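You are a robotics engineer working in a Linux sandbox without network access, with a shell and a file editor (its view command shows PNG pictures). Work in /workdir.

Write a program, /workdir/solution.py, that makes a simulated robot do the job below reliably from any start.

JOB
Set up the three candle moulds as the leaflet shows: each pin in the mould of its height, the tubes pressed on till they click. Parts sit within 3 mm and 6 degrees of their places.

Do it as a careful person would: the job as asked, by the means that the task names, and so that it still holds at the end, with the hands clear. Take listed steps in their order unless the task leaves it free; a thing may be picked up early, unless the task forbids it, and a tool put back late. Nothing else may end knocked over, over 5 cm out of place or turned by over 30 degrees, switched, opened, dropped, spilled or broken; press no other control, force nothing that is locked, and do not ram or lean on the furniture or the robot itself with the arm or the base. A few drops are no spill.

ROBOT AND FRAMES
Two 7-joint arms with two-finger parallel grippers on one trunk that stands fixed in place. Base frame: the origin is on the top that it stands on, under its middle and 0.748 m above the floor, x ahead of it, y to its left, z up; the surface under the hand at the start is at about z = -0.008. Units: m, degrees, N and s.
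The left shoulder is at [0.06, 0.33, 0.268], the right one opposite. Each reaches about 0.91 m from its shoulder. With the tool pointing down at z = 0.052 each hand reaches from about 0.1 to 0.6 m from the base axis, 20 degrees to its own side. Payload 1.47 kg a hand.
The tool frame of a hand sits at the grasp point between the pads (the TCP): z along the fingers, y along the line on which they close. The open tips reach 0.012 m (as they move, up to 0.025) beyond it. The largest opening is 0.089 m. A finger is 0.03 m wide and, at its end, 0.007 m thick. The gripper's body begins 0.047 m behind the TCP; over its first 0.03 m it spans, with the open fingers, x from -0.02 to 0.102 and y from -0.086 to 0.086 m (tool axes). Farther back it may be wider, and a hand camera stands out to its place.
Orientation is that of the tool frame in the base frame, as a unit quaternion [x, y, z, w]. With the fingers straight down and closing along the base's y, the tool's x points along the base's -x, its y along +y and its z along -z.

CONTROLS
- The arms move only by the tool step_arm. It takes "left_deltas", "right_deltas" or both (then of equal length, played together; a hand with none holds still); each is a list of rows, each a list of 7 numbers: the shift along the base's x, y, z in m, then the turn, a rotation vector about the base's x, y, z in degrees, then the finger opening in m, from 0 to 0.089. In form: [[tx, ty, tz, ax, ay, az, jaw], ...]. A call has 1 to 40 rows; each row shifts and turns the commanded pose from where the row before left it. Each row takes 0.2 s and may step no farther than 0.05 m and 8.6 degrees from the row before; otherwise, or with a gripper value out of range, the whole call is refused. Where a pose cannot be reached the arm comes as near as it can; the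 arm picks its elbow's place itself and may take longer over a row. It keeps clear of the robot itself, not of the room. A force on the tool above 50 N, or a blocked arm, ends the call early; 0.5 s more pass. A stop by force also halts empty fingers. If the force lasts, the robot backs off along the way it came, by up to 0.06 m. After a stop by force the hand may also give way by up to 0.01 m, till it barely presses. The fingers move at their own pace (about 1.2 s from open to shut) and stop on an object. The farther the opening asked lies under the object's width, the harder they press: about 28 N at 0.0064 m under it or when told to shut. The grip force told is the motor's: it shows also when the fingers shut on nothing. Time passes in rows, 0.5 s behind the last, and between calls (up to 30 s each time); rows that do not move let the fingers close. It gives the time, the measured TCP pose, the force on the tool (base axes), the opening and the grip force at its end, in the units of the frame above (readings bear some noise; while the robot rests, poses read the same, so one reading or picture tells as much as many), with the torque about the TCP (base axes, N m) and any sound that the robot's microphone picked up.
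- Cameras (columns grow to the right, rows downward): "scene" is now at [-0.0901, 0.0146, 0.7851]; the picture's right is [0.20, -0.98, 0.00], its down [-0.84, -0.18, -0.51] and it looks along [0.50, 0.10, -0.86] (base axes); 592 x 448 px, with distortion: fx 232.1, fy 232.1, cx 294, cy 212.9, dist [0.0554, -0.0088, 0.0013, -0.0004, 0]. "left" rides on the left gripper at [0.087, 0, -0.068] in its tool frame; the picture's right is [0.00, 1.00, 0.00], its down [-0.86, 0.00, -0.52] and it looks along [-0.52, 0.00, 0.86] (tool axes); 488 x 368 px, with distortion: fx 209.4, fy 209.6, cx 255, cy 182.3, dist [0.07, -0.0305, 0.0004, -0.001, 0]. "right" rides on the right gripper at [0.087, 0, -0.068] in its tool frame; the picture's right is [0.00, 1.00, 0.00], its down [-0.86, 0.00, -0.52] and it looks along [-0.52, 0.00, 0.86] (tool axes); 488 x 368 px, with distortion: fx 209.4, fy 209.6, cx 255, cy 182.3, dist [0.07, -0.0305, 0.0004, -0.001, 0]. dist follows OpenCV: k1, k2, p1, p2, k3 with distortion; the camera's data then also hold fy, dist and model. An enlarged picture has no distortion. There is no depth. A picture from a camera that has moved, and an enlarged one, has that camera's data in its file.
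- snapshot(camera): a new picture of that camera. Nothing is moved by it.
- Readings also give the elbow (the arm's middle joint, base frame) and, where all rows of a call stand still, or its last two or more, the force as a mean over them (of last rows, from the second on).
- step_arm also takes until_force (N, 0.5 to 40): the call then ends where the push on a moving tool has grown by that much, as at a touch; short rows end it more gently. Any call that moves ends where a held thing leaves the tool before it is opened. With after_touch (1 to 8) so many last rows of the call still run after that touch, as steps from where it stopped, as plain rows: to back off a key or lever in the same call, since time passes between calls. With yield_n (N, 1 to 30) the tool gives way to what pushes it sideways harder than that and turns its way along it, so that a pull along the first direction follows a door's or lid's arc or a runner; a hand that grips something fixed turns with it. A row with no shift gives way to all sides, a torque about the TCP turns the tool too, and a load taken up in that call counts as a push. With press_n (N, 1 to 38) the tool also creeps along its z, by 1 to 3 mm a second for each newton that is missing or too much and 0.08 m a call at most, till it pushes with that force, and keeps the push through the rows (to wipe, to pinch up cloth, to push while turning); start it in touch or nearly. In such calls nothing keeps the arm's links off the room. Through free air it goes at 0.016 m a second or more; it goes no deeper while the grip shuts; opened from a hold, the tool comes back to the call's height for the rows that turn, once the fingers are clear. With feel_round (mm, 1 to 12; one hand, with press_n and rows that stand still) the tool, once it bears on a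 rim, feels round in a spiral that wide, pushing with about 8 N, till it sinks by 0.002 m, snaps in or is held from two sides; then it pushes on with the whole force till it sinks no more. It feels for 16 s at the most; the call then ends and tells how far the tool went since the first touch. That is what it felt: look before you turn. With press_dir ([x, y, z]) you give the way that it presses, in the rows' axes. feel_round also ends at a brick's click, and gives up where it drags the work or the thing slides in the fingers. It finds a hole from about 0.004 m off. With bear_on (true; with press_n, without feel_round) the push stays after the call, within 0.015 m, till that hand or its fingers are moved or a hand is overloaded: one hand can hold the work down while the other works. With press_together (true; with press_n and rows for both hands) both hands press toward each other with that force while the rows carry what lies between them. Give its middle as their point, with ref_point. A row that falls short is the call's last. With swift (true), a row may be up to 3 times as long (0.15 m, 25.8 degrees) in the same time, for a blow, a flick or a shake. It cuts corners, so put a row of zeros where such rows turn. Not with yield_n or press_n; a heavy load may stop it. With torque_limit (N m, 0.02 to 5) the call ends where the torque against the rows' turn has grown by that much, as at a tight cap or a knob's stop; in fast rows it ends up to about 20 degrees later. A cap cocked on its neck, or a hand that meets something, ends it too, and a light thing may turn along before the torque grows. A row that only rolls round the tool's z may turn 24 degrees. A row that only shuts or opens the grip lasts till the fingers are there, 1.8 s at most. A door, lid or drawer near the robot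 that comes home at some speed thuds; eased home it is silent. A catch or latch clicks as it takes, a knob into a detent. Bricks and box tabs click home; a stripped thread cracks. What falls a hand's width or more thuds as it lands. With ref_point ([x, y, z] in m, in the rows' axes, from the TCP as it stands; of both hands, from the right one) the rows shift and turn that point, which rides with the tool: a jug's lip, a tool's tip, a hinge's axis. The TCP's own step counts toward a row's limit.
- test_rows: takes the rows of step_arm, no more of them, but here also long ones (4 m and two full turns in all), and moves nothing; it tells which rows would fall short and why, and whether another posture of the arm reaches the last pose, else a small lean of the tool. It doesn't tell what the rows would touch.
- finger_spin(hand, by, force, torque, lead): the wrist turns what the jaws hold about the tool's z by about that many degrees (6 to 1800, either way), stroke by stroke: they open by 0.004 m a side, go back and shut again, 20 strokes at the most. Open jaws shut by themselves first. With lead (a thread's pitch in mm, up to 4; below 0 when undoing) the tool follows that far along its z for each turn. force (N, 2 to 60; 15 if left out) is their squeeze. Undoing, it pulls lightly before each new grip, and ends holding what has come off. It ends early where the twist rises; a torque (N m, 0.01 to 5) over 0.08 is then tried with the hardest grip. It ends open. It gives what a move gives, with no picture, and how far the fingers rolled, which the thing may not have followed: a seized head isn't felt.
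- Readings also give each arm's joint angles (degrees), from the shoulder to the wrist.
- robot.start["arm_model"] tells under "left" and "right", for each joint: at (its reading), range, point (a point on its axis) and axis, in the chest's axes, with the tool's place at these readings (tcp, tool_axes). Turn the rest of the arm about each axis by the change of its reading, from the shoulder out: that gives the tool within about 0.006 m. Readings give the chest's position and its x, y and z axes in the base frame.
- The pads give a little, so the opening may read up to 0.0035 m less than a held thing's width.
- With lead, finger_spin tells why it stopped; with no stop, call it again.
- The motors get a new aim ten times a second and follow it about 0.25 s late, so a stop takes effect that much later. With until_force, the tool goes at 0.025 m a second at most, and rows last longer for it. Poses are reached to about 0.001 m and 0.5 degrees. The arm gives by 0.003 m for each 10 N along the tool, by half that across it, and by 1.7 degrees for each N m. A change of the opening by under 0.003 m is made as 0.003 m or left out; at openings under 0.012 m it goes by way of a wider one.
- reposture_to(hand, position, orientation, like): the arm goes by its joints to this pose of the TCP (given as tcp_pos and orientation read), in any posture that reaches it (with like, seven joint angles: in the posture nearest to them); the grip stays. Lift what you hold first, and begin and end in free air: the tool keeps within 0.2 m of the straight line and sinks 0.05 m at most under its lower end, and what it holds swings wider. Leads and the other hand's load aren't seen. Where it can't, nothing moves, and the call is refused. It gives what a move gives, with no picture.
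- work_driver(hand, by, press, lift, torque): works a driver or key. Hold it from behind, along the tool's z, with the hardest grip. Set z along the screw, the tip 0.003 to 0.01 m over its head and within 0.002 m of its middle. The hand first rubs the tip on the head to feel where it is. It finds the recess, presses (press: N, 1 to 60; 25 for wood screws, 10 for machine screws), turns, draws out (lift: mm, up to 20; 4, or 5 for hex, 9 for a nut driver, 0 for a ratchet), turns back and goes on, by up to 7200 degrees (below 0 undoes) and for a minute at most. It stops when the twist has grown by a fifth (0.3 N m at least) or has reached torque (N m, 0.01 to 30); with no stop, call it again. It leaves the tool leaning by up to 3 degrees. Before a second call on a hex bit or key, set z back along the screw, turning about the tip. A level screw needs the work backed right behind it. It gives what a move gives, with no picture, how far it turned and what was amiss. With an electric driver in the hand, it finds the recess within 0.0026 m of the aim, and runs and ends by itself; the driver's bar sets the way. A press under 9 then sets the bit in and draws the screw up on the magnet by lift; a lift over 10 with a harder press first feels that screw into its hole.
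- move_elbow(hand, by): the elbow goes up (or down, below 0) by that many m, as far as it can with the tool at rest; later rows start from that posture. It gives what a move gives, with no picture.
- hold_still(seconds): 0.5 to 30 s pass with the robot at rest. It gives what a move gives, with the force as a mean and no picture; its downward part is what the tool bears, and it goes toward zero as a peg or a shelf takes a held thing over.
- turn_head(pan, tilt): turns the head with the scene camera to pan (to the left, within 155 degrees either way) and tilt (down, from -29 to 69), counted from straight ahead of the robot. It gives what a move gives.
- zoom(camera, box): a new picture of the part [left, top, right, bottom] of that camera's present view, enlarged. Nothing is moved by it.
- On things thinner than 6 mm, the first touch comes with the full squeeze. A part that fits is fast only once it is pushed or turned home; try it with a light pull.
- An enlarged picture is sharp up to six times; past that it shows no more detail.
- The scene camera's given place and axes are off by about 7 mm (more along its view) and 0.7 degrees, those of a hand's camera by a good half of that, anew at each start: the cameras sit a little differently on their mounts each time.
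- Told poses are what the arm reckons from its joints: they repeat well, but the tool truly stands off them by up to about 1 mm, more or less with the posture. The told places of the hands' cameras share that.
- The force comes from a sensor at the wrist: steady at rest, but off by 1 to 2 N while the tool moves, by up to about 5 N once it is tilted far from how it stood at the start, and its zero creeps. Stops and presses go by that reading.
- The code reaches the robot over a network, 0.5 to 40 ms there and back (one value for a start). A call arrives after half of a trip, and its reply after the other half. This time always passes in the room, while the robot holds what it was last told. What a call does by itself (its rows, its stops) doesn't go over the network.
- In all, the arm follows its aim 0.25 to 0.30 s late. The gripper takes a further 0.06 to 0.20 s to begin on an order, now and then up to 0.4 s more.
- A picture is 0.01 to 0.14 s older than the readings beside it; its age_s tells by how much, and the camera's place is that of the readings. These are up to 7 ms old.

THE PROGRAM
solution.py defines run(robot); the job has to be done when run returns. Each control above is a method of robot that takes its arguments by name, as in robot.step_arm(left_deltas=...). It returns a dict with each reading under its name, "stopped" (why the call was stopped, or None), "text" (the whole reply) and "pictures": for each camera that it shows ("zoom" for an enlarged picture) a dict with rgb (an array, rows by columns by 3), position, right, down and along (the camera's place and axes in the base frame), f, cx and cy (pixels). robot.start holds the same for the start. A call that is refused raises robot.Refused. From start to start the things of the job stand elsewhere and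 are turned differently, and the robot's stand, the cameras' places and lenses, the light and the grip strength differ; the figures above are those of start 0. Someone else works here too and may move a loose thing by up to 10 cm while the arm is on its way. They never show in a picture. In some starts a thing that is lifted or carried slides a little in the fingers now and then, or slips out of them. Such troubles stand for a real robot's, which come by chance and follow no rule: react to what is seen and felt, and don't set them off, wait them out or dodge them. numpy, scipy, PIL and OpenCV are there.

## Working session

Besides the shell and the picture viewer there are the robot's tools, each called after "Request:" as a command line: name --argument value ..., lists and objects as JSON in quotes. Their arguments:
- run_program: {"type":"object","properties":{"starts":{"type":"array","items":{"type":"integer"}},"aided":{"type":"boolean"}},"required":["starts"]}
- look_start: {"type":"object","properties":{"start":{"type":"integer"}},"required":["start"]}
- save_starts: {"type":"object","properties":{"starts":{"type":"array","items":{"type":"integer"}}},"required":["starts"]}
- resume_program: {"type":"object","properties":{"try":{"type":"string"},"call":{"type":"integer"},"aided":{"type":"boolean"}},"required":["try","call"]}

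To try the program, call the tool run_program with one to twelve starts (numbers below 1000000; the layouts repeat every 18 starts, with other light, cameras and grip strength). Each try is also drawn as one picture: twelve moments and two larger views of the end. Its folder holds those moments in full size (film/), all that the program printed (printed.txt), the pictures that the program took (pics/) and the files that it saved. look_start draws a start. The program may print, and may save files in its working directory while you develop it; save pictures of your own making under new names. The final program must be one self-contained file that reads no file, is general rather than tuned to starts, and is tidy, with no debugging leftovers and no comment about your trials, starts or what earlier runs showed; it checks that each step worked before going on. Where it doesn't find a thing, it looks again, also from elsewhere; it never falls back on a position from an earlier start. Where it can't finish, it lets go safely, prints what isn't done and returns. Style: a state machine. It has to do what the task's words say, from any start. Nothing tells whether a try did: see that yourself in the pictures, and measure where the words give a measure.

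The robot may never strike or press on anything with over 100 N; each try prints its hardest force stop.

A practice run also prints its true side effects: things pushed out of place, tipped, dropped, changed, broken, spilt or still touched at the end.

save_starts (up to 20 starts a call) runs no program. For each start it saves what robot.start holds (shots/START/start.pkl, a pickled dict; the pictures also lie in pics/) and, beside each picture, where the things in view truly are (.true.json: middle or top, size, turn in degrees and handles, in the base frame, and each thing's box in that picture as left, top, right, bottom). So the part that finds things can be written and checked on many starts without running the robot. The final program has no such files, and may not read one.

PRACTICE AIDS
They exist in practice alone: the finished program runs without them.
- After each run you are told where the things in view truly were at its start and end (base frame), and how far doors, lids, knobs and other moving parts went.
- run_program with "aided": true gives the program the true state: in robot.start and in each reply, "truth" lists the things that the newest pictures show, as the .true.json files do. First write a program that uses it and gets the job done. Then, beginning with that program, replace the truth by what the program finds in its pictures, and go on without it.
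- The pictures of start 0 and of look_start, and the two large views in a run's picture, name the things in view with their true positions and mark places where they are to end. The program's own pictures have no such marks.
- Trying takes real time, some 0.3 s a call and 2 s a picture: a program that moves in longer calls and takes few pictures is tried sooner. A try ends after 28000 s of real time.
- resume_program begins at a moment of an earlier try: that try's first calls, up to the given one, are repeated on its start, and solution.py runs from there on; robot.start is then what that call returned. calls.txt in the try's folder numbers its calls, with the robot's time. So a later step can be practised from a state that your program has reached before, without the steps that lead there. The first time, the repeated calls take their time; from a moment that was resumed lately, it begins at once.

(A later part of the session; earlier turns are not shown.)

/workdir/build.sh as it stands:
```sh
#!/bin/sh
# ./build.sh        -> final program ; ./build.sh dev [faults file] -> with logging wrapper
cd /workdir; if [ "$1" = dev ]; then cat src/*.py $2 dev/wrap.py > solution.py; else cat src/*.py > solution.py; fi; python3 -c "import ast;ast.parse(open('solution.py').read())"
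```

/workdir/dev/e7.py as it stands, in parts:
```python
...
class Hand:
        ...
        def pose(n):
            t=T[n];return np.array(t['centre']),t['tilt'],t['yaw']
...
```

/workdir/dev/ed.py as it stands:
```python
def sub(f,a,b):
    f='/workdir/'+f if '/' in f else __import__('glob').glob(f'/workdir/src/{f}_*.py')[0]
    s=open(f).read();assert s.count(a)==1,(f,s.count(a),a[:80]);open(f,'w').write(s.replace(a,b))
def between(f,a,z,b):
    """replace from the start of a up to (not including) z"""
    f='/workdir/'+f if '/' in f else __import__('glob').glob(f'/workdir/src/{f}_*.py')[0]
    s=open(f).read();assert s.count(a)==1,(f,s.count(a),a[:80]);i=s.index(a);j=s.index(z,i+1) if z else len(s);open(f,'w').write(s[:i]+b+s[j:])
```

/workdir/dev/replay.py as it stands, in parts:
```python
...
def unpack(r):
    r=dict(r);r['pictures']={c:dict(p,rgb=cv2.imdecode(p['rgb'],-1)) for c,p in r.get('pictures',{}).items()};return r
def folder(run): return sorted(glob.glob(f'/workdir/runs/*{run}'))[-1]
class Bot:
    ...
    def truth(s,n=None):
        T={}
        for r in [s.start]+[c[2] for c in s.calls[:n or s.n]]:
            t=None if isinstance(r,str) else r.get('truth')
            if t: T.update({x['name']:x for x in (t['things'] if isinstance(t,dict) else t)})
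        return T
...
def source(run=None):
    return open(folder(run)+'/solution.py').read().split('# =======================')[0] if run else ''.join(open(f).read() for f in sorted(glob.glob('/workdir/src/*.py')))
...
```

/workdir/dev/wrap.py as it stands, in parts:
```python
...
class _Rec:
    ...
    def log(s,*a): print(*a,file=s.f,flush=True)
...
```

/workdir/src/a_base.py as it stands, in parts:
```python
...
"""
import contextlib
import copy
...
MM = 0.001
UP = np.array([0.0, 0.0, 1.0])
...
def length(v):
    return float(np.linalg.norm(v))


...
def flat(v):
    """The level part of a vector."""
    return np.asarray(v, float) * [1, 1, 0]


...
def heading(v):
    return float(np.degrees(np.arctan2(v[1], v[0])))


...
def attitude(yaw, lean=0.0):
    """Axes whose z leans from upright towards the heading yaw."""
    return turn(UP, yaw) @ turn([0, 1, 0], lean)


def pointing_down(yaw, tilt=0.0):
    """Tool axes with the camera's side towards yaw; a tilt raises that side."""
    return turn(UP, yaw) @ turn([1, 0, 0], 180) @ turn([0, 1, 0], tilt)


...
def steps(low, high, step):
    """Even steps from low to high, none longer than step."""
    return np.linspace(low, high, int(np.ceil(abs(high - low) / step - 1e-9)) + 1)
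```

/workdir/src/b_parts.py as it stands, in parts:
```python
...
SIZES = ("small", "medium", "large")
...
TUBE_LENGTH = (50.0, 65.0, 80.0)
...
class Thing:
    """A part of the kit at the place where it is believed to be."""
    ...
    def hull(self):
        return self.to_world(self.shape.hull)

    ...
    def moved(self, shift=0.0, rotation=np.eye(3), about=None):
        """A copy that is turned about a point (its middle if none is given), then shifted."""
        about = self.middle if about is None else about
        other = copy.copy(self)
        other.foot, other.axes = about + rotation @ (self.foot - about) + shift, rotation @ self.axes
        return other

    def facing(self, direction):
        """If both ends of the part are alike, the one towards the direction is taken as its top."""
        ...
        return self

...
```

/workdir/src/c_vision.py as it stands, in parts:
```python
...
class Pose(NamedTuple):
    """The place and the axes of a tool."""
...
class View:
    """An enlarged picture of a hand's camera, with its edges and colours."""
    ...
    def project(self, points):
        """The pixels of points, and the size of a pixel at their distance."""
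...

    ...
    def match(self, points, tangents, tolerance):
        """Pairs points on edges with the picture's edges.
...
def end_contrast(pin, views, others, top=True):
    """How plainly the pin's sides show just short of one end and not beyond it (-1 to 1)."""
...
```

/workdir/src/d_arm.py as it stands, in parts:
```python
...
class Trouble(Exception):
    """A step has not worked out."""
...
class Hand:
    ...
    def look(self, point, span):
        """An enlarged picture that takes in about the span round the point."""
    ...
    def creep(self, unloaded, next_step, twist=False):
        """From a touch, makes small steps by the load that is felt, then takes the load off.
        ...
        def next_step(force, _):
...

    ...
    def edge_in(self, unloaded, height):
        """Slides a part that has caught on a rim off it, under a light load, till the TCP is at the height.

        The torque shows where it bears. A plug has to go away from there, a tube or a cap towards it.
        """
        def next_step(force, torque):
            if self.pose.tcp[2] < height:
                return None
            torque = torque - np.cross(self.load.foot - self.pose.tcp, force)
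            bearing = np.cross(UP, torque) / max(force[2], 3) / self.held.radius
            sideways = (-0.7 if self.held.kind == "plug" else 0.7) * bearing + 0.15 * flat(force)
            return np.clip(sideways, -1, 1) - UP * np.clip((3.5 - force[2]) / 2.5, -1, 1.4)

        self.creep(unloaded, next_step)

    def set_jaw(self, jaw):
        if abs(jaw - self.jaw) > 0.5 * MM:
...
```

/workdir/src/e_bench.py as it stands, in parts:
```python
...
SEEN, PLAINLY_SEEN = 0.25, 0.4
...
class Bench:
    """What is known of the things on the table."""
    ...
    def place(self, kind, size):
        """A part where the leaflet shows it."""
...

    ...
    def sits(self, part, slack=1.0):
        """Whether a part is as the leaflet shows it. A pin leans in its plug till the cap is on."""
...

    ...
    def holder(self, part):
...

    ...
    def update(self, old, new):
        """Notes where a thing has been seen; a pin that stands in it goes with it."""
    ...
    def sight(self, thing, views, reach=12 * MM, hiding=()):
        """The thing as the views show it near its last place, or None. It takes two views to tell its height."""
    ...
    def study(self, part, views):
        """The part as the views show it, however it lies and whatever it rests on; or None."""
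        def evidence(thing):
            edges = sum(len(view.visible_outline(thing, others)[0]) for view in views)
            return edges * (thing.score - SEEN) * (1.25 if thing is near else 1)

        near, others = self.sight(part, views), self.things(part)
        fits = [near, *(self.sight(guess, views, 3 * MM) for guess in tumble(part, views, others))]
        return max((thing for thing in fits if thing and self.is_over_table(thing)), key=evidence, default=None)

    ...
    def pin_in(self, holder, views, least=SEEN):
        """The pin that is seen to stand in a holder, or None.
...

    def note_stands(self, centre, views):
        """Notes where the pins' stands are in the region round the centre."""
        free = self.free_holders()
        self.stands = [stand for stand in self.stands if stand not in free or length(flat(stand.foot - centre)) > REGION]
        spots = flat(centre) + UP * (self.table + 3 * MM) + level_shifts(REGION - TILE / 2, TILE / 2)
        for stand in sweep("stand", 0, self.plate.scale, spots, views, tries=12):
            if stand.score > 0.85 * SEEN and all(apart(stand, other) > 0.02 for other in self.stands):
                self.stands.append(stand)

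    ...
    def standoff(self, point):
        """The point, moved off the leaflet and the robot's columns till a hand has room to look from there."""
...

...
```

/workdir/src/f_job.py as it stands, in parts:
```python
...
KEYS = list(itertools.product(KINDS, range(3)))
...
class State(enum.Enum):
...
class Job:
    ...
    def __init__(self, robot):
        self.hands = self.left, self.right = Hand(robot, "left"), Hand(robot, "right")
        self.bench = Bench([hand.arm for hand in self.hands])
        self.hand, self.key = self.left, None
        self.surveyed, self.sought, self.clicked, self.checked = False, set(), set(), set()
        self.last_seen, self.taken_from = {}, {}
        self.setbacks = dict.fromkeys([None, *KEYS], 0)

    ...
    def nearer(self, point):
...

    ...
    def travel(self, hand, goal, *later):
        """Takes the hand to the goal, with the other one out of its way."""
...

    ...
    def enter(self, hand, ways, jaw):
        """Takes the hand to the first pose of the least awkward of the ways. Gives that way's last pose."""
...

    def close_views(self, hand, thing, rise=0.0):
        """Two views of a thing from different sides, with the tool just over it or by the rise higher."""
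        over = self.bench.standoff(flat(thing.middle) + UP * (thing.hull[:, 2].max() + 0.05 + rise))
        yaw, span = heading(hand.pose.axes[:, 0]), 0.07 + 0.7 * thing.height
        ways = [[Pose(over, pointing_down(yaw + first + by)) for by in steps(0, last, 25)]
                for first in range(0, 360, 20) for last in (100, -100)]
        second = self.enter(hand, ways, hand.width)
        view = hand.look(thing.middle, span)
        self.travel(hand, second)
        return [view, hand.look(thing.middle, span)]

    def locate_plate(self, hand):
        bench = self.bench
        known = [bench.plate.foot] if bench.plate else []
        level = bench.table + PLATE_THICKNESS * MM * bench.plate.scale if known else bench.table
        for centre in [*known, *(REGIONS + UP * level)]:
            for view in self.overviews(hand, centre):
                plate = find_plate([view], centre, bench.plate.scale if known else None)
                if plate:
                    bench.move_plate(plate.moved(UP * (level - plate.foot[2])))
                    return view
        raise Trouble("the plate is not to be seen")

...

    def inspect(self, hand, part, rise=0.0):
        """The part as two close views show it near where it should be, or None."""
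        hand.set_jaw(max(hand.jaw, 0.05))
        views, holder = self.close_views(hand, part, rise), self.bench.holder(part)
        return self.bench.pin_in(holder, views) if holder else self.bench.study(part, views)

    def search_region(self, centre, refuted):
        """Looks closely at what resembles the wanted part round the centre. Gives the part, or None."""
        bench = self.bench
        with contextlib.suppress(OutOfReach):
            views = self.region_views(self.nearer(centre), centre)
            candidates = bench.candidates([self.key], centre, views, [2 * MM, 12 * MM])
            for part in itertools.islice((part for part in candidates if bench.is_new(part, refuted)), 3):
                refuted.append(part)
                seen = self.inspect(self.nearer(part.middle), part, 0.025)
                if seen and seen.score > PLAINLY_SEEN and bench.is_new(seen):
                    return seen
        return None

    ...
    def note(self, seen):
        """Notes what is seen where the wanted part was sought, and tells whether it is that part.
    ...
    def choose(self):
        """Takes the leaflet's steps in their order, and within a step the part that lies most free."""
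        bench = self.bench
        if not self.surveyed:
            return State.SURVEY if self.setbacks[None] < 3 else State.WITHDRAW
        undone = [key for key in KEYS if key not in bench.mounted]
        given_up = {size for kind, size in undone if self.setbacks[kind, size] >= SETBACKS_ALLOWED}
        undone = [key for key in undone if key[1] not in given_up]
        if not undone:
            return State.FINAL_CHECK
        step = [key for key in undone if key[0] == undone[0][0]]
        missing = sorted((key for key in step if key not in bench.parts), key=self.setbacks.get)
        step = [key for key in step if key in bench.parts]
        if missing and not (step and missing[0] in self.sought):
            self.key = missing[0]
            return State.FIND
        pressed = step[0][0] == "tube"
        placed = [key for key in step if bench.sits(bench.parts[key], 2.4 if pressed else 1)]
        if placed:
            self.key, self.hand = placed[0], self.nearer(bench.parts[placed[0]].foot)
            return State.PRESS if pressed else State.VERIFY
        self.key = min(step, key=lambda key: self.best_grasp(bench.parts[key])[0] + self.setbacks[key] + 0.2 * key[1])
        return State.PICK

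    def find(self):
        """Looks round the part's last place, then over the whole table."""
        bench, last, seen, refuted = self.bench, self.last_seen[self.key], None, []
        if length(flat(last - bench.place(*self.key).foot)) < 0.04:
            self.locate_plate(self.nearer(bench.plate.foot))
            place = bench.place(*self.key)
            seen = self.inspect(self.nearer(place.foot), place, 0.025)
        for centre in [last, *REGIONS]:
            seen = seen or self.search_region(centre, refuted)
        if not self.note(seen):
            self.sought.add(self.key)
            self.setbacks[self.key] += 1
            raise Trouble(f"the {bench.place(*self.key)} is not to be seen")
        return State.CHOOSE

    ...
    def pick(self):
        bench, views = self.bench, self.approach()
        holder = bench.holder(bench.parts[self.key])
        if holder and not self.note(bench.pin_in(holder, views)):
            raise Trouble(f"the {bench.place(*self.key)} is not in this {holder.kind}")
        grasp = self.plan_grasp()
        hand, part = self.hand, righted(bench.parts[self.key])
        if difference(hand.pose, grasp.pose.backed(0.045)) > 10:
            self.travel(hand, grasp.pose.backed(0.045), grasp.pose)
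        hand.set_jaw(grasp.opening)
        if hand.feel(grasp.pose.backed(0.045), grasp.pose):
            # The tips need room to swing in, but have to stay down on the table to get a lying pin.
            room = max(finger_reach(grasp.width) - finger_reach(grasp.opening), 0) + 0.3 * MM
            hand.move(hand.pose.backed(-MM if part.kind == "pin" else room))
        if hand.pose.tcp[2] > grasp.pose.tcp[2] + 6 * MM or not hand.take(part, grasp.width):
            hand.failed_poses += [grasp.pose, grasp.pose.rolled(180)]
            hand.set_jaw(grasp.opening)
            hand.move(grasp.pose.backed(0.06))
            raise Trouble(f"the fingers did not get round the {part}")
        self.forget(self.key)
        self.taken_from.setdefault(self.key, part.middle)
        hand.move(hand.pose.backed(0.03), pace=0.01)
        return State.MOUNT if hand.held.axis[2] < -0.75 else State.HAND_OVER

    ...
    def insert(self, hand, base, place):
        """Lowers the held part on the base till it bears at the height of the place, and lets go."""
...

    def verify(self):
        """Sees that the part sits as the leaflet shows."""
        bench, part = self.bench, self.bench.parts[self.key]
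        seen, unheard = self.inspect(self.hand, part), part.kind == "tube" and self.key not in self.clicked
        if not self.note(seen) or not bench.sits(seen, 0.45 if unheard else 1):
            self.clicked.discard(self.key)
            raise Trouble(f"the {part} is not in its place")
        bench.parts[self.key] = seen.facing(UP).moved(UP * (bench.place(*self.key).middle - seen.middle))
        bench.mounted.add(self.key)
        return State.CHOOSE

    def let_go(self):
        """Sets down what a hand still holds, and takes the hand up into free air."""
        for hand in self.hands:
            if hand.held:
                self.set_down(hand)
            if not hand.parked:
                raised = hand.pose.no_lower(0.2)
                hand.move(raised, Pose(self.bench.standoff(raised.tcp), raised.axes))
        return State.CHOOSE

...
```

View /tmp/m.png

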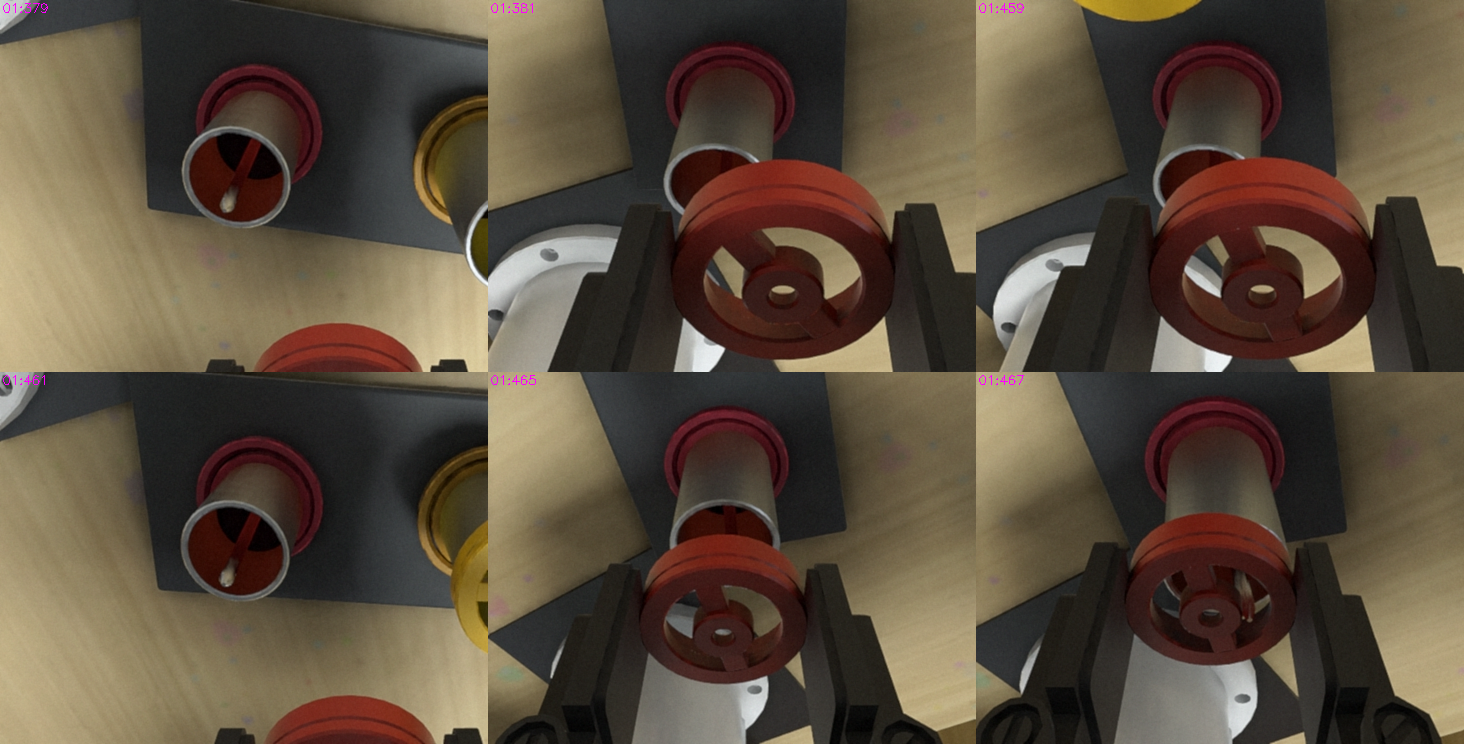

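```bash
cd /workdir && cat > dev/views.py <<'E'
"""groups(run, state, kind) -> list of (key, [View], truth, call numbers), without a replay"""
import sys,re;sys.path.insert(0,'dev')
from replay import *
G={'__name__':'s'};exec(source(),G);globals().update({k:v for k,v in G.items() if k!='__name__'})
NAME={'plug':'%s mould plug','tube':'%s mould tube','cap':'%s centring cap','pin':'%s wick pin'}
def name(k,i): return NAME[k]%(('short','medium','long') if k=='pin' else SIZES)[i]
def groups(run,state,kind,limit=2):
    b=Bot(run,0);me=[];cur=None;out=[]
    for l in open(folder(run)+'/log.txt'):
        if 'mount error' in l:
            v=[float(x) for x in re.findall(r'-?\d+\.?\d*',l)];me.append(np.r_[np.array(v[:3])/1000,np.radians(v[3:])])
        if l.startswith('=='):
            m=re.match(r"== (\w+) \('(\w+)', (\d)",l);cur=None
            if m and m[1]==state and m[2]==kind: cur=((kind,int(m[3])),[]);out.append(cur)
        m=re.match(r'\s+#(\d+) zoom (\w)',l)
        if m and cur: cur[1].append((int(m[1]),m[2]))
    for key,calls in out:
        views=[]
        for n,h in calls[:limit]:
            side={'l':'left','r':'right'}[h];r=unpack(b.calls[n-1][2]);q=next(c[2] for c in b.calls[n-1::-1] if not isinstance(c[2],str) and side+'_tcp_pos' in c[2])
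            views.append(View(r['pictures']['zoom'],me[-2:][h=='r'],Pose(np.array(q[side+'_tcp_pos']),Rotation.from_quat(q[side+'_orientation']).as_matrix()),q[side+'_grip_width']))
        if views: yield key,views,b.truth(calls[0][0]),[n for n,_ in calls]
def true_thing(key,T):
    x=T[name(*key)];s=T['mould plate']['size'][0]/.28;t=Thing(*key,np.zeros(3),attitude(x['yaw']),s);return t.moved(x['centre']-t.middle)
E
cat > /tmp/q.py <<'E'
import sys;sys.path.insert(0,'dev')
from views import *
tiles_=[];data=[]
for f in sorted(glob.glob('runs/03[0456]_*')):
    run=f.split('/')[1]
    for key,views,T,ns in groups(run,'VERIFY','cap'):
        if len(views)<2: continue
        b=Bench([]);cap=b.sight(true_thing(key,T),views)
        pin=Thing('pin',key[1],cap.foot-UP*(TUBE_LENGTH[key[1]]-8)*MM*cap.scale,np.eye(3),cap.scale)
        c=end_contrast(pin,views,[cap]);data.append(c)
        for v in views:
            p,s=v.project(cap.top);r=int(0.028/s);im=cv2.getRectSubPix(v.rgb,(2*r,2*r),tuple(map(float,p)));im=cv2.resize(im,(150,150));cv2.putText(im,'%.2f'%c,(2,12),0,.45,(255,0,255));tiles_.append((c,len(tiles_),im))
print(np.sort(data)*100)
tiles_.sort(key=lambda t:t[:2]);T=[t[2] for t in tiles_[:60]]
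cv2.imwrite('/tmp/m.png',np.vstack([np.hstack(T[i:i+10]) for i in range(0,60,10)])[...,::-1])
E
time python3 /tmp/q.py
```

```text
[30.2 31.8 32.2 33.7 34.  35.1 35.2 36.9 38.6 38.8 39.8 40.2 42.1 42.9 42.9 43.1 43.1 43.3 43.6 44.  44.1 44.1 44.2 44.2 44.3 44.5 44.7 44.8 45.  45.  45.2 45.4 45.6 45.7 45.8 46.2 46.4 46.4 46.6
 46.6 46.9 47.2 47.3 47.8 47.8 48.2 48.4 48.7 49.3 49.4 49.7 49.8 50.3 50.3 50.3 50.5 50.5 50.7 51.1 51.4 51.9 51.9 52.  52.3 52.4 52.4 52.4 52.5 52.9 53.  53.3 53.6 53.6 53.7 53.8 53.8 53.9 54.4
 54.6 54.8 54.8 55.  55.  55.  55.4 55.4 55.5 55.9 56.  56.  56.2 56.2 56.4 56.5 56.6 56.8 56.8 56.9 57.  57.1 58.5 58.9 59.  59.  59.2 59.4 59.6 59.6 59.7 59.9 60.  60.4 60.6 60.6 60.7 60.9 61.4
 61.5 61.6 61.8 62.6 62.8 62.8 63.  63.4 63.7 63.7 63.9 65.6 65.8 66.  67.4 67.7 69.6 71.  71.6 72.8 77.7]
real	0m17.262s
user	0m17.264s
sys	0m0.698s
```

View /tmp/m.png

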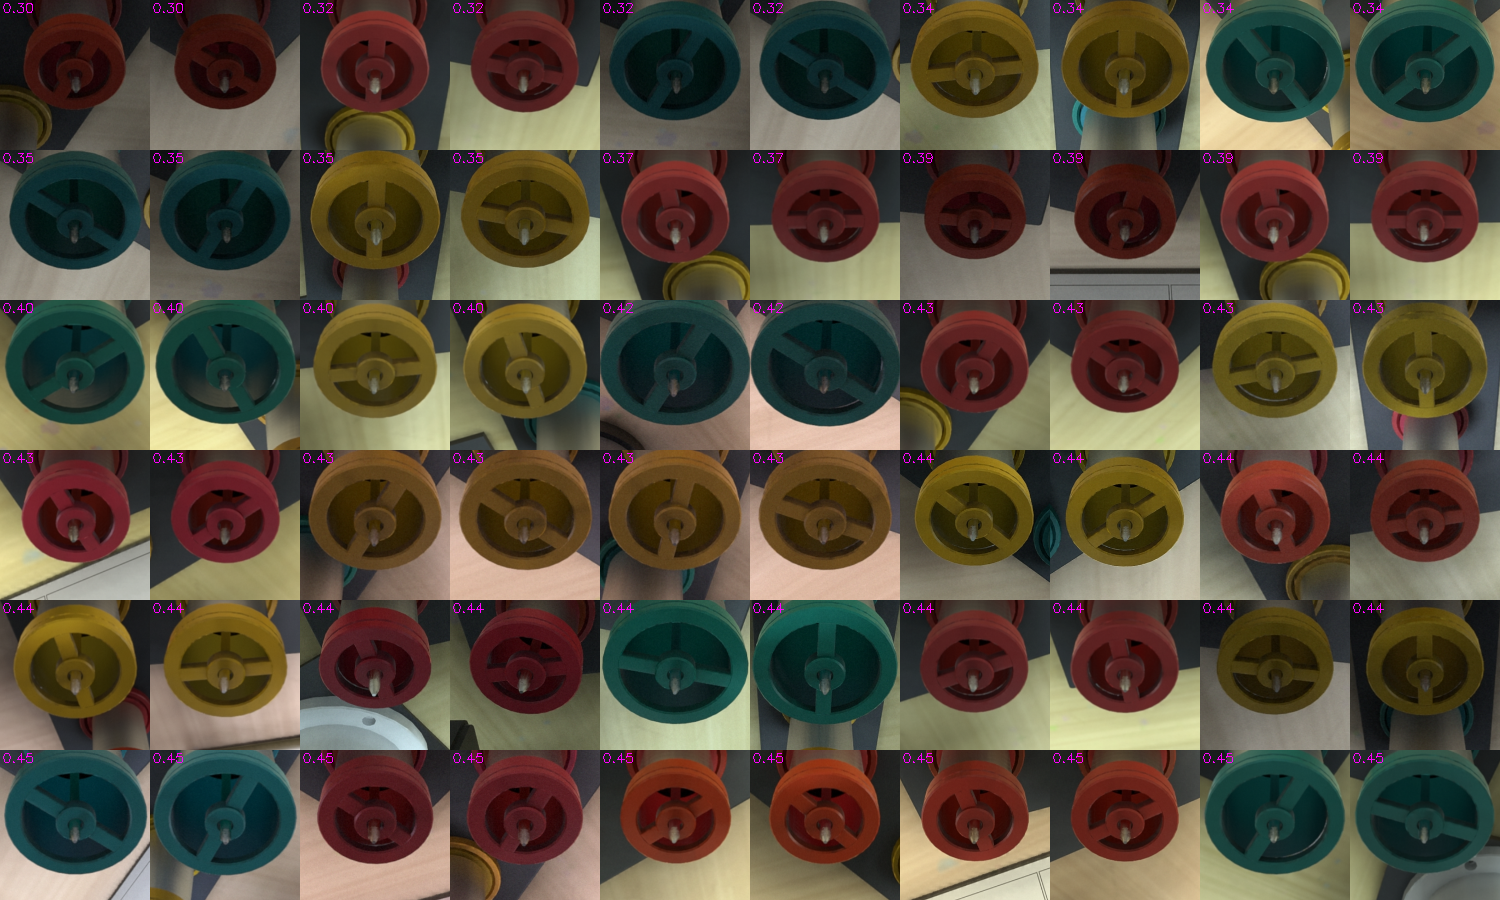

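```bash
cd /workdir && sed -i "s/'VERIFY','cap'/'PICK','cap'/" /tmp/q.py && sed -i "s/        pin=Thing/        if not cap: continue\n        pin=Thing/" /tmp/q.py && python3 /tmp/q.py; grep -h -A12 "== MOUNT ('cap'" runs/03[0456]_*/log.txt | grep "    pin " | sed 's/  */ /g; s/\[ /[/g' | awk '{print $2,$8,$10,$12,$13,$14,$16}' | sort -k3 -n | awk 'NR<=22'
```

```text
[-15.   -1.4   0.6   2.1   2.4   6.5   6.5   7.3   7.8   8.1   8.1   8.7   9.    9.5   9.5  10.2  10.2  10.3  10.4  10.5  10.7  11.   11.1  11.2  11.3  11.4  11.4  11.8  12.4  12.5  12.5  12.5  12.6
  12.7  12.8  12.8  12.8  12.9  13.2  13.3  13.3  13.6  13.9  13.9  14.   14.1  14.1  14.2  14.2  14.3  14.3  14.7  14.7  14.8  14.9  14.9  14.9  15.2  15.2  15.4  15.5  15.5  15.8  15.8  15.9  15.9
  16.1  16.2  16.4  16.7  16.7  16.7  16.8  17.   17.2  17.3  17.4  17.5  17.7  18.1  18.3  18.4  18.6  18.6  19.3  19.9  20.   20.2  20.5  21.5  24.5  27.8]
small 7.3 -0.06 [1.4 1.1 0.7] 4
small 4.5 -0.03 [1.7 3.2 0.9] 3
large tilt sc err [0.2 1.2 ]
large tilt sc err [1.8 0.1 ]
medium tilt sc err [-2. 0.4 ]
medium tilt sc err [0.1 -0.3 ]
medium tilt sc err [0.3 -0. ]
medium tilt sc err [1. -0.4 ]
small tilt sc err [1.4 -0.1 ]
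large 3.3 0.04 [-0.1 0.6 0.7] 3
small 4.9 0.10 [2.3 3.3 0.8] 3
large 4.5 0.20 [2.3 0.4 0.5] 4
large 3.1 0.23 [0.8 1. -0.4] 3
large 3.8 0.23 [-0.1 -0.3 0.5] 4
small 0.2 0.23 [0.7 0.8 0.1] 0
medium 3.9 0.29 [0.3 -0.5 -0.1] 4
small 0.1 0.29 [0.2 -0.3 -0.1] 0
small 3.5 0.29 [0.1 -0.4 -0.3] 3
large 4.1 0.30 [0.5 -0.5 0.4] 4
medium 0.1 0.30 [0.2 -0.3 0.2] 0
large 3.8 0.32 [0.1 -0.7 -0.6] 4
small 0.4 0.33 [0.1 0.4 -0.1] 0
```

```bash
cd /workdir && python3 - <<'E'
import sys;sys.path.insert(0,'dev')
from ed import *
between('f','    def close_views(self','    def locate_plate(self','''    def close_views(self, hand, thing, rise=0.0):
        """Two views of a thing from different sides, with the tool just over it or by the rise higher.

        Where room is short the hand may stand off, unless the thing is then behind the fingers.
        """
        if not hand.held:
            hand.set_jaw(max(hand.jaw, 0.05))
        over = flat(thing.middle) + UP * (thing.hull[:, 2].max() + 0.05 + rise)
        yaw, span = heading(hand.pose.axes[:, 0]), 0.07 + 0.7 * thing.height
        ways = [[Pose(spot, pointing_down(yaw + first + by)) for by in steps(0, last, 25)]
                for spot in (over, self.bench.standoff(over)) for first in range(0, 360, 20) for last in (100, -100)]
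        ways = [way for way in ways if all((over - pose.tcp) @ pose.axes[:, 0] > -0.01 for pose in way)]
        second = self.enter(hand, ways, hand.width)
        view = hand.look(thing.middle, span)
        self.travel(hand, second)
        return [view, hand.look(thing.middle, span)]

''')
between('f','    def inspect(self','    def search_region(self','''    def inspect(self, part):
        """The part as two close views show it near where it may be, or None."""
        return self.bench.study(part, self.close_views(self.nearer(part.middle), part, 0.025))

''')
sub('f','seen = self.inspect(self.nearer(part.middle), part, 0.025)','seen = self.inspect(part)')
sub('f','''            place = bench.place(*self.key)
            seen = self.inspect(self.nearer(place.foot), place, 0.025)
''','''            seen = self.inspect(bench.place(*self.key))
''')
sub('e','''            return edges * (thing.score - SEEN) * (1.25 if thing is near else 1)

''','''            return edges * (thing.score - SEEN) * (1.25 if thing is near else 1)

        if self.holder(part):
            return self.pin_in(self.holder(part), views)
''')
sub('e','''    def note_stands(self''','''    def is_threaded(self, cap, views):
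        """Whether the tip of its pin is seen to stand out of a cap's hub."""
        pin = self.place("pin", cap.size).moved(cap.foot - self.place(*cap.key).foot)
        return end_contrast(pin, views, [cap]) > 0.8 * SEEN

    def note_stands(self''')
between('f','    def verify(self','    def let_go(self','''    def verify(self):
        """Sees that the part sits as the leaflet shows; a tube has to sit very well if its click was not heard."""
        bench, part = self.bench, self.bench.parts[self.key]
        views = self.close_views(self.hand, part)
        seen, unheard = bench.study(part, views), part.kind == "tube" and self.key not in self.clicked
        if not (self.note(seen) and bench.sits(seen, 0.45 if unheard else 1)
                and (part.kind != "cap" or bench.is_threaded(seen, views))):
            self.clicked.discard(self.key)
            self.rejections[self.key] += 1
            raise Trouble(f"the {part} is not in its place")
        bench.parts[self.key] = seen.facing(UP).moved(UP * (bench.place(*self.key).middle - seen.middle))
        bench.mounted.add(self.key)
        return State.CHOOSE

''')
sub('f','''        placed = [key for key in step if bench.sits(bench.parts[key], 2.4 if pressed else 1)]''',
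'''        placed = [key for key in step if bench.sits(bench.parts[key], 2.4 if pressed else 1) and self.rejections[key] < 3]''')
sub('f','''        self.setbacks = dict.fromkeys([None, *KEYS], 0)''','''        self.setbacks, self.rejections = collections.Counter(), collections.Counter()''')
sub('f','''        self.taken_from.setdefault(self.key, part.middle)
''','''        self.taken_from.setdefault(self.key, part.middle)
        self.rejections[self.key] = 0
''')
sub('f','key=self.setbacks.get)','key=lambda key: self.setbacks[key])')
sub('a','import contextlib','import collections\nimport contextlib')
sub('d','''        def next_step(force, torque):
            if self.pose.tcp[2] < height:
                return None
''','''        def next_step(force, torque):
            if self.pose.tcp[2] < height or length(flat(self.pose.tcp - start)) > 4 * MM:
                return None
''')
sub('d','''        self.creep(unloaded, next_step)

    def set_jaw''','''        start = self.pose.tcp
        self.creep(unloaded, next_step)

    def set_jaw''')
E
python3 dev/lint.py; cat dev/f_drop.py; dev/L 036_start98 318 356 180
```

```text
attrs never read set()
unknown attrs set()
long lines [] total 1863

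_RNG=None;_DONE=set();DROP_P=dict(plug=.35,pin=.6,tube=.35,cap=.5)
def FAULTS(R,m,k):
    global _RNG
    if _RNG is None: _RNG=np.random.default_rng(int(R.start['left_tcp_pos'][0]*1e4+R.start['pictures']['left']['f']*100))
    j=R.job
    if m!='reposture_to' or R.state!='MOUNT' or k['hand']!=j.hand.side or not j.hand.held or j.key in _DONE: return
    h=j.hand
    if length(flat(h.pose.tcp-k['position']))<.1 or length(flat(j.bench.place(*j.key).foot-k['position']))>.03 or k['position'][2]>.26: return
    _DONE.add(j.key)
    if _RNG.uniform()>DROP_P[j.key[0]]: return
    f=_RNG.uniform(.1,.9);q=h.joints*(1-f)+f*np.radians(k['like']);p=h.arm.forward(q)[0]
    R.r.reposture_to(hand=h.side,position=p.tcp.tolist(),like=np.degrees(q).tolist(),orientation=Rotation.from_matrix(p.axes).as_quat().tolist())
    R.r.step_arm(**{h.side+'_deltas':[[0]*6+[h.width+.012]]})
    R.log('FAULT drop',j.key,p.tcp/MM)
    return R.r.step_arm(**{h.side+'_deltas':[[0]*6+[h.jaw]]})
 #318 576.8 r repo [220.4 104.2 123.8] yaw 145 [64 7 5 127 -1 46 -74] F [0.6 0.3 -0.4] w 50.0/0 
 study medium tube [219.1 102.5 39.6] tilt 0.2 sc 0.82 err [0.1 0.5 -0.4] ttilt 0
== PICK ('tube' 2) t 576.8 cpu 75
 grasp cost 1.25 spare 16
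 #320 582.4 r repo [373.7 -347.2 138.6] yaw -77 [-4 -23 0 156 0 48 74] F [0.7 0.2 -0.5] w 50.0/0 
 #321 583.5 r step [373.7 -347.1 138.5] yaw -77 F [0.8 0.2 -0.4] w 61.9/0 
 sight large tube [405.6 -333.4 13.3] tilt 90.0 sc 0.62 err [-0.4 0.6 -0.7] ttilt 90 moved [-0.1 0.4 0.3]
 grasp cost 1.25 spare 16
 #323 586.1 r repo [373.4 -346.7 73.9] yaw -157 [-5 -13 2 160 1 33 153] F [0.6 0.1 -0.4] w 61.9/0 
 sight large tube [406.4 -333.6 13.6] tilt 89.8 sc 0.75 err [0.4 0.4 -0.4] ttilt 90 moved [0.8 -0.2 0.2]
 sight large tube [405.6 -333.9 14.4] tilt 90.1 sc 0.72 err [-0.4 0.1 0.4] ttilt 90 moved [-0.8 -0.3 0.9]
 grasp cost 1.25 spare 16
 #325 590.3 r step? [374.2 -347.6 28.9] yaw -157 F [0.9 0.2 -0.4] w 61.6/0 
 #326 592.1 r step [373.7 -347.4 29.2] yaw -157 F [0.7 0.1 -0.5] w 45.2/28 
 #327 593.3 r step [374.5 -347.5 59.8] yaw -157 F [0.8 0.1 -0.3] w 32.0/1 row 4 (right hand): the held thing left the tool; the commanded pose is no 
 #328 595.3 r hold [374.6 -347.5 60.1] yaw -157 F [1.1 0.5 1.2] w 0.0/22 
PRINT Setback in PICK: the large tube slipped out of the right hand.
== LET_GO ('tube' 2) t 595.3 cpu 76
 #329 596.2 r step [373.7 -347. 108.7] yaw -157 F [0.6 0.1 -1.0] w 0.0/17 row 2 (right hand): the held thing left the tool; the commanded pose is no 
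 #330 597.6 r step [374.3 -347.4 199.8] yaw -157 F [0.7 0.2 -0.4] w 0.0/17 
== FIND ('tube' 2) t 597.6 cpu 76
 #331 599.6 r step [374.3 -347.4 199.7] yaw -157 F [0.7 0.2 -0.5] w 88.7/0 
 #332 601.9 r repo [387.5 -429.9 321.8] yaw -101 [-20 -25 -4 126 10 82 76] F [0.7 0.3 -0.5] w 88.7/0 
 #334 604.3 r repo [504.6 -335.9 321.9] yaw -0 [-3 4 2 95 0 93 0] F [0.5 0.2 -0.4] w 88.7/0 
 #336 606.6 r repo [391.5 -237.7 322.4] yaw 99 [19 -24 4 125 -10 82 -76] F [0.3 0.0 -0.4] w 88.7/0 
 sight medium cap [274. -193.1 1.9] tilt 1.3 sc 0.57 err [-1. 0.9 -0.1] ttilt 0 spinerr 0.2 moved [-0.2 1.1 0.7]
 sight small cap [288.9 -274.1 1.5] tilt 3.5 sc 0.52 err [-1.1 0.9 -0.5] ttilt 0 spinerr -0.1 moved [-0.3 0.7 0.3]
 cand large tube [403.5 -328.6 12.6] tilt 90.7 sc 0.59 err [-0.5 1.4 -0.4] ttilt 90 new
 cand large tube [403.5 -328.6 12.6] tilt 90.7 sc 0.59 err [-0.5 1.4 -0.4] ttilt 90 new
 cand large tube [403.4 -328.6 12.6] tilt 90.9 sc 0.59 err [-0.6 1.4 -0.4] ttilt 90 new
 cand large tube [402.5 -327.6 15. ] tilt 94.0 sc 0.40 err [-1.5 2.4 2. ] ttilt 90 new
 cand large tube [402.4 -324.6 19.9] tilt 94.3 sc 0.28 err [-1.6 5.4 6.9] ttilt 90 new
 #338 613.9 r repo [403.5 -328.6 110.7] yaw 140 [2 -13 -1 152 -1 41 -139] F [0.4 0.1 -0.4] w 88.7/0 
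 #340 616.7 r repo [403.3 -328.6 110.6] yaw 40 [0 -13 1 152 0 41 -39] F [0.5 0.0 -0.4] w 88.7/0 
 study large tube [403.9 -329.3 13.7] tilt 90.1 sc 0.75 err [-0.1 0.7 0.7] ttilt 90
== PICK ('tube' 2) t 616.7 cpu 84
 grasp cost 1.46 spare 16
 #342 621.9 r repo [371.1 -340.9 138.5] yaw -80 [-4 -24 2 156 1 48 77] F [0.4 -0.1 -0.4] w 88.7/0 
 #343 623.0 r step [371.1 -340.9 139.5] yaw -80 F [0.4 0.0 -0.4] w 60.8/0 
 sight large tube [404. -329.2 13.8] tilt 89.8 sc 0.57 err [-0. 0.8 0.8] ttilt 90 moved [0.1 0.1 0.1]
 grasp cost 1.49 spare 16
 #345 625.6 r repo [370.9 -341.4 73.9] yaw -160 [-4 -13 2 160 1 33 158] F [0.5 0.0 -0.3] w 60.8/0 
 sight large tube [404.6 -329.3 13.8] tilt 89.9 sc 0.77 err [0.6 0.7 0.8] ttilt 90 moved [0.6 -0.1 -0. ]
 sight large tube [404. -329.5 14.4] tilt 90.1 sc 0.68 err [0. 0.5 1.4] ttilt 90 moved [-0.6 -0.2 0.6]
 grasp cost 1.47 spare 16
 #347 629.6 r step? [372.3 -341.2 29.2] yaw -160 F [0.3 -0.1 -0.5] w 60.8/0 
 #348 631.5 r step [372.1 -341.2 29.2] yaw -160 F [0.1 -0.3 0.1] w 45.2/27 
 #349 632.8 r step [371.9 -341.2 59.5] yaw -160 F [0.5 -0.2 -0.5] w 33.7/1 row 3 (right hand): the held thing left the tool; the commanded pose is no 
 #350 634.8 r hold [372.2 -341.2 59.7] yaw -160 F [1.0 0.0 0.3] w 0.0/19 
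PRINT Setback in PICK: the large tube slipped out of the right hand.
== LET_GO ('tube' 2) t 634.8 cpu 84
 #351 636.6 r step [371.5 -340.9 199.1] yaw -160 F [0.4 0.0 -0.5] w 0.0/19 
== FIND ('tube' 2) t 636.6 cpu 84
 #352 638.5 r step [371.5 -340.8 199.1] yaw -160 F [0.4 0.0 -0.7] w 88.7/0 
 #353 641.1 r repo [386.7 -425.4 321.9] yaw -100 [-19 -25 -4 126 10 82 75] F [0.3 0.0 -0.8] w 88.7/0 
 #355 643.4 r repo [501.6 -329. 321.5] yaw 0 [-2 3 2 96 0 93 0] F [0.5 -0.1 -0.8] w 88.7/0 
```

```bash
cd /workdir && grep "slipped" runs/0{2[0-7],29,3}*/log.txt | cut -c6-120; for k in plug pin tube cap; do echo $k $(cat runs/0{2[0-7],29,3}*/log.txt | grep -c "== MOUNT ('$k"); done; cat runs/0{2[0-7],29,3}*/log.txt | grep -c "== HAND_OVER"; dev/L 036_start98 366 374 180
```

```text
024_start75/log.txt:PRINT Setback in MOUNT: the medium plug slipped out of the left hand.
024_start76/log.txt:PRINT Setback in MOUNT: the small plug slipped out of the left hand.
024_start77/log.txt:PRINT Setback in MOUNT: the small plug slipped out of the left hand.
024_start78/log.txt:PRINT Setback in MOUNT: the small plug slipped out of the left hand.
030_start87/log.txt:PRINT Setback in PICK: the small tube slipped out of the right hand.
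030_start93/log.txt:PRINT Setback in PICK: the medium pin slipped out of the left hand.
030_start95/log.txt:PRINT Setback in PICK: the medium pin slipped out of the left hand.
034_start83/log.txt:PRINT Setback in PICK: the small pin slipped out of the left hand.
034_start83/log.txt:PRINT Setback in PICK: the small pin slipped out of the left hand.
036_start98/log.txt:PRINT Setback in PICK: the large tube slipped out of the right hand.
036_start98/log.txt:PRINT Setback in PICK: the large tube slipped out of the right hand.
plug 94
pin 88
tube 84
cap 101
44
 #366 664.1 r repo [353.9 -346.7 73.6] yaw -159 [-5 -17 2 163 1 34 155] F [0.5 0.2 -0.7] w 60.8/0 
 sight large tube [386.4 -334.8 14. ] tilt 90.0 sc 0.76 err [0.4 0.2 -0. ] ttilt 90 moved [0.7 -0.1 0.1]
 sight large tube [385.6 -335.1 14.6] tilt 90.3 sc 0.69 err [-0.4 -0.1 0.6] ttilt 90 moved [-0.8 -0.3 0.6]
 grasp cost 1.24 spare 16
 #368 668.1 r step? [352.7 -348. 29.7] yaw -159 F [0.4 0.0 -0.9] w 60.8/0 
 #369 670.0 r step [352.7 -348.1 29.7] yaw -159 F [0.0 0.2 0.3] w 45.2/27 
 #370 671.1 r step [352.8 -347.2 60.2] yaw -159 F [0.3 0.1 -1.3] w 45.2/28 
== HAND_OVER ('tube' 2) t 671.1 cpu 93
 load large tube [386.6 -334.3 44.5] tilt 90.0 sc 0.80 err [0.6 0.7 0.5] ttilt 90 in tool [3.4 -0.1 16.1] [-57.3 0.1]
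 #372 672.3 l step [347. 561.5 330.7] yaw -59 F [0.2 -0.3 -0.3] w 65.5/0 
 #373 673.2 r step [351.6 -347.3 84.6] yaw -159 F [0.4 0.1 -1.3] w 45.2/28 
 #374 675.8 r repo [329.7 -57.9 141.3] yaw -90 [46 -17 -14 158 74 35 60] F [0.5 0.1 -1.3] w 45.2/27 grep: runs/029*/log.txt: No such file or directory
cat: 'runs/029*/log.txt': No such file or directory
cat: 'runs/029*/log.txt': No such file or directory
cat: 'runs/029*/log.txt': No such file or directory
cat: 'runs/029*/log.txt': No such file or directory
cat: 'runs/029*/log.txt': No such file or directory
```

```bash
cd /workdir && for r in 030_start93 030_start95 034_start83 030_start87; do echo $r; grep -B7 "slipped" runs/$r/log.txt | sed 's/  */ /g; s/\[ /[/g; s/, / /g' | grep -v "grasp cost" | cut -c1-150; done
```

```text
030_start93
 #261 491.0 l repo [268.5 451. 131.5] yaw -15 [-29 -42 -1 168 -1 53 -45] F [-0.5 0.5 0.3] w 60.0/0 
 #262 492.5 l step [268.5 451. 131.5] yaw -15 F [-0.4 0.5 0.1] w 23.9/0 
 #263 496.5 l step? [267.7 451.8 86.5] yaw -15 F [-0.3 0.4 0.7] w 23.9/0 
 #264 497.8 l step [267.6 451.8 86.4] yaw -15 F [-0.5 0.2 0.6] w 4.2/25 
 #265 499.0 l step [267.7 452. 116.9] yaw -15 F [-0.3 0.2 0.6] w 0.0/23 row 3 (left hand): the held thing left the tool; the commanded pose is now 
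 #266 501.0 l hold [267.7 452. 117. ] yaw -15 F [-0.3 0.2 0.6] w 0.0/23 
PRINT Setback in PICK: the medium pin slipped out of the left hand.
030_start95
 #166 307.1 l repo [308.7 455.5 133.4] yaw 45 [-26 -31 0 162 0 49 18] F [-0.9 0.7 0.0] w 59.8/0 
 #167 308.5 l step [308.8 455.3 133.4] yaw 45 F [-0.8 0.3 0.3] w 24.1/0 
 #168 312.4 l step? [308.8 455.4 87.8] yaw 45 F [-1.0 0.2 0.3] w 24.1/0 
 #169 313.8 l step [309.1 455.5 88. ] yaw 45 F [-0.9 0.0 0.3] w 3.8/26 
 #170 315.2 l step [308.7 455.1 118.3] yaw 45 F [-0.8 0.0 0.2] w 0.0/23 row 4 (left hand): the held thing left the tool; the commanded pose is now 
 #171 317.2 l hold [308.7 455.2 118.2] yaw 45 F [-1.0 -0.1 0.3] w 0.0/23 
PRINT Setback in PICK: the medium pin slipped out of the left hand.
034_start83
 pin small pin [260.2 382.1 35.6] tilt 1.0 sc 0.77 err [0.2 0.1 -0.4] ttilt 0
 #299 715.2 l step [259.7 381.2 118.8] yaw 15 F [0.3 0.2 0.3] w 24.1/0 
 #300 719.2 l step? [259.8 382.2 74.3] yaw 15 F [0.3 0.3 0.1] w 24.1/0 
 #301 720.5 l step [259.8 382.2 74.3] yaw 15 F [0.1 0.1 0.2] w 3.9/25 
 #302 721.9 l step [259.9 381.6 104.4] yaw 15 F [0.2 0.2 0.2] w 0.0/23 row 3 (left hand): the held thing left the tool; the commanded pose is now 
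 #303 723.9 l hold [259.9 381.6 104.3] yaw 15 F [0.2 0.3 0.1] w 0.0/23 
PRINT Setback in PICK: the small pin slipped out of the left hand.
--
 pin small pin [259.2 380.4 36.3] tilt 3.7 sc 0.70 err [0.2 0.4 0.3] ttilt 3
 #342 845.0 l step [260.7 382. 119.4] yaw -45 F [0.1 0.3 0.6] w 24.1/0 
 #343 849.0 l step? [260.3 382.2 74.6] yaw -45 F [0.1 0.7 0.5] w 24.1/0 
 #344 850.3 l step [260.4 382.2 74.6] yaw -45 F [0.0 0.4 0.6] w 3.9/26 
 #345 851.8 l step [259.9 382.4 104.6] yaw -45 F [0.1 0.3 0.1] w 0.0/22 row 4 (left hand): the held thing left the tool; the commanded pose is now 
 #346 853.8 l hold [259.8 382.4 104.5] yaw -45 F [0.1 0.3 0.1] w 0.0/23 
PRINT Setback in PICK: the small pin slipped out of the left hand.
030_start87
 sight small tube [387.4 -265. 19.1] tilt 89.2 sc 0.56 err [-0.6 0. 0.1] ttilt 90 moved [0.4 -0.1 -0.6]
 #282 484.3 r step [368.6 -261.7 80.2] yaw 171 F [0.5 0.2 0.2] w 49.8/0 
 #283 488.1 r step? [367.3 -260.7 35.6] yaw 169 F [0.4 0.2 0.2] w 49.8/0 
 #284 489.4 r step [367.1 -260.7 35.5] yaw 169 F [0.8 0.4 0.2] w 33.4/28 
 #285 490.8 r step [367.2 -261.1 66.2] yaw 169 F [0.6 0.4 0.2] w 0.0/11 row 4 (right hand): the held thing left the tool; the commanded pose is no 
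 #286 492.8 r hold [367.2 -261.1 66.1] yaw 169 F [0.7 0.5 0.3] w 0.0/23 
PRINT Setback in PICK: the small tube slipped out of the right hand.
```

```bash
cd /workdir && ./build.sh dev dev/f_drop.py
```

```text
(no output)
```

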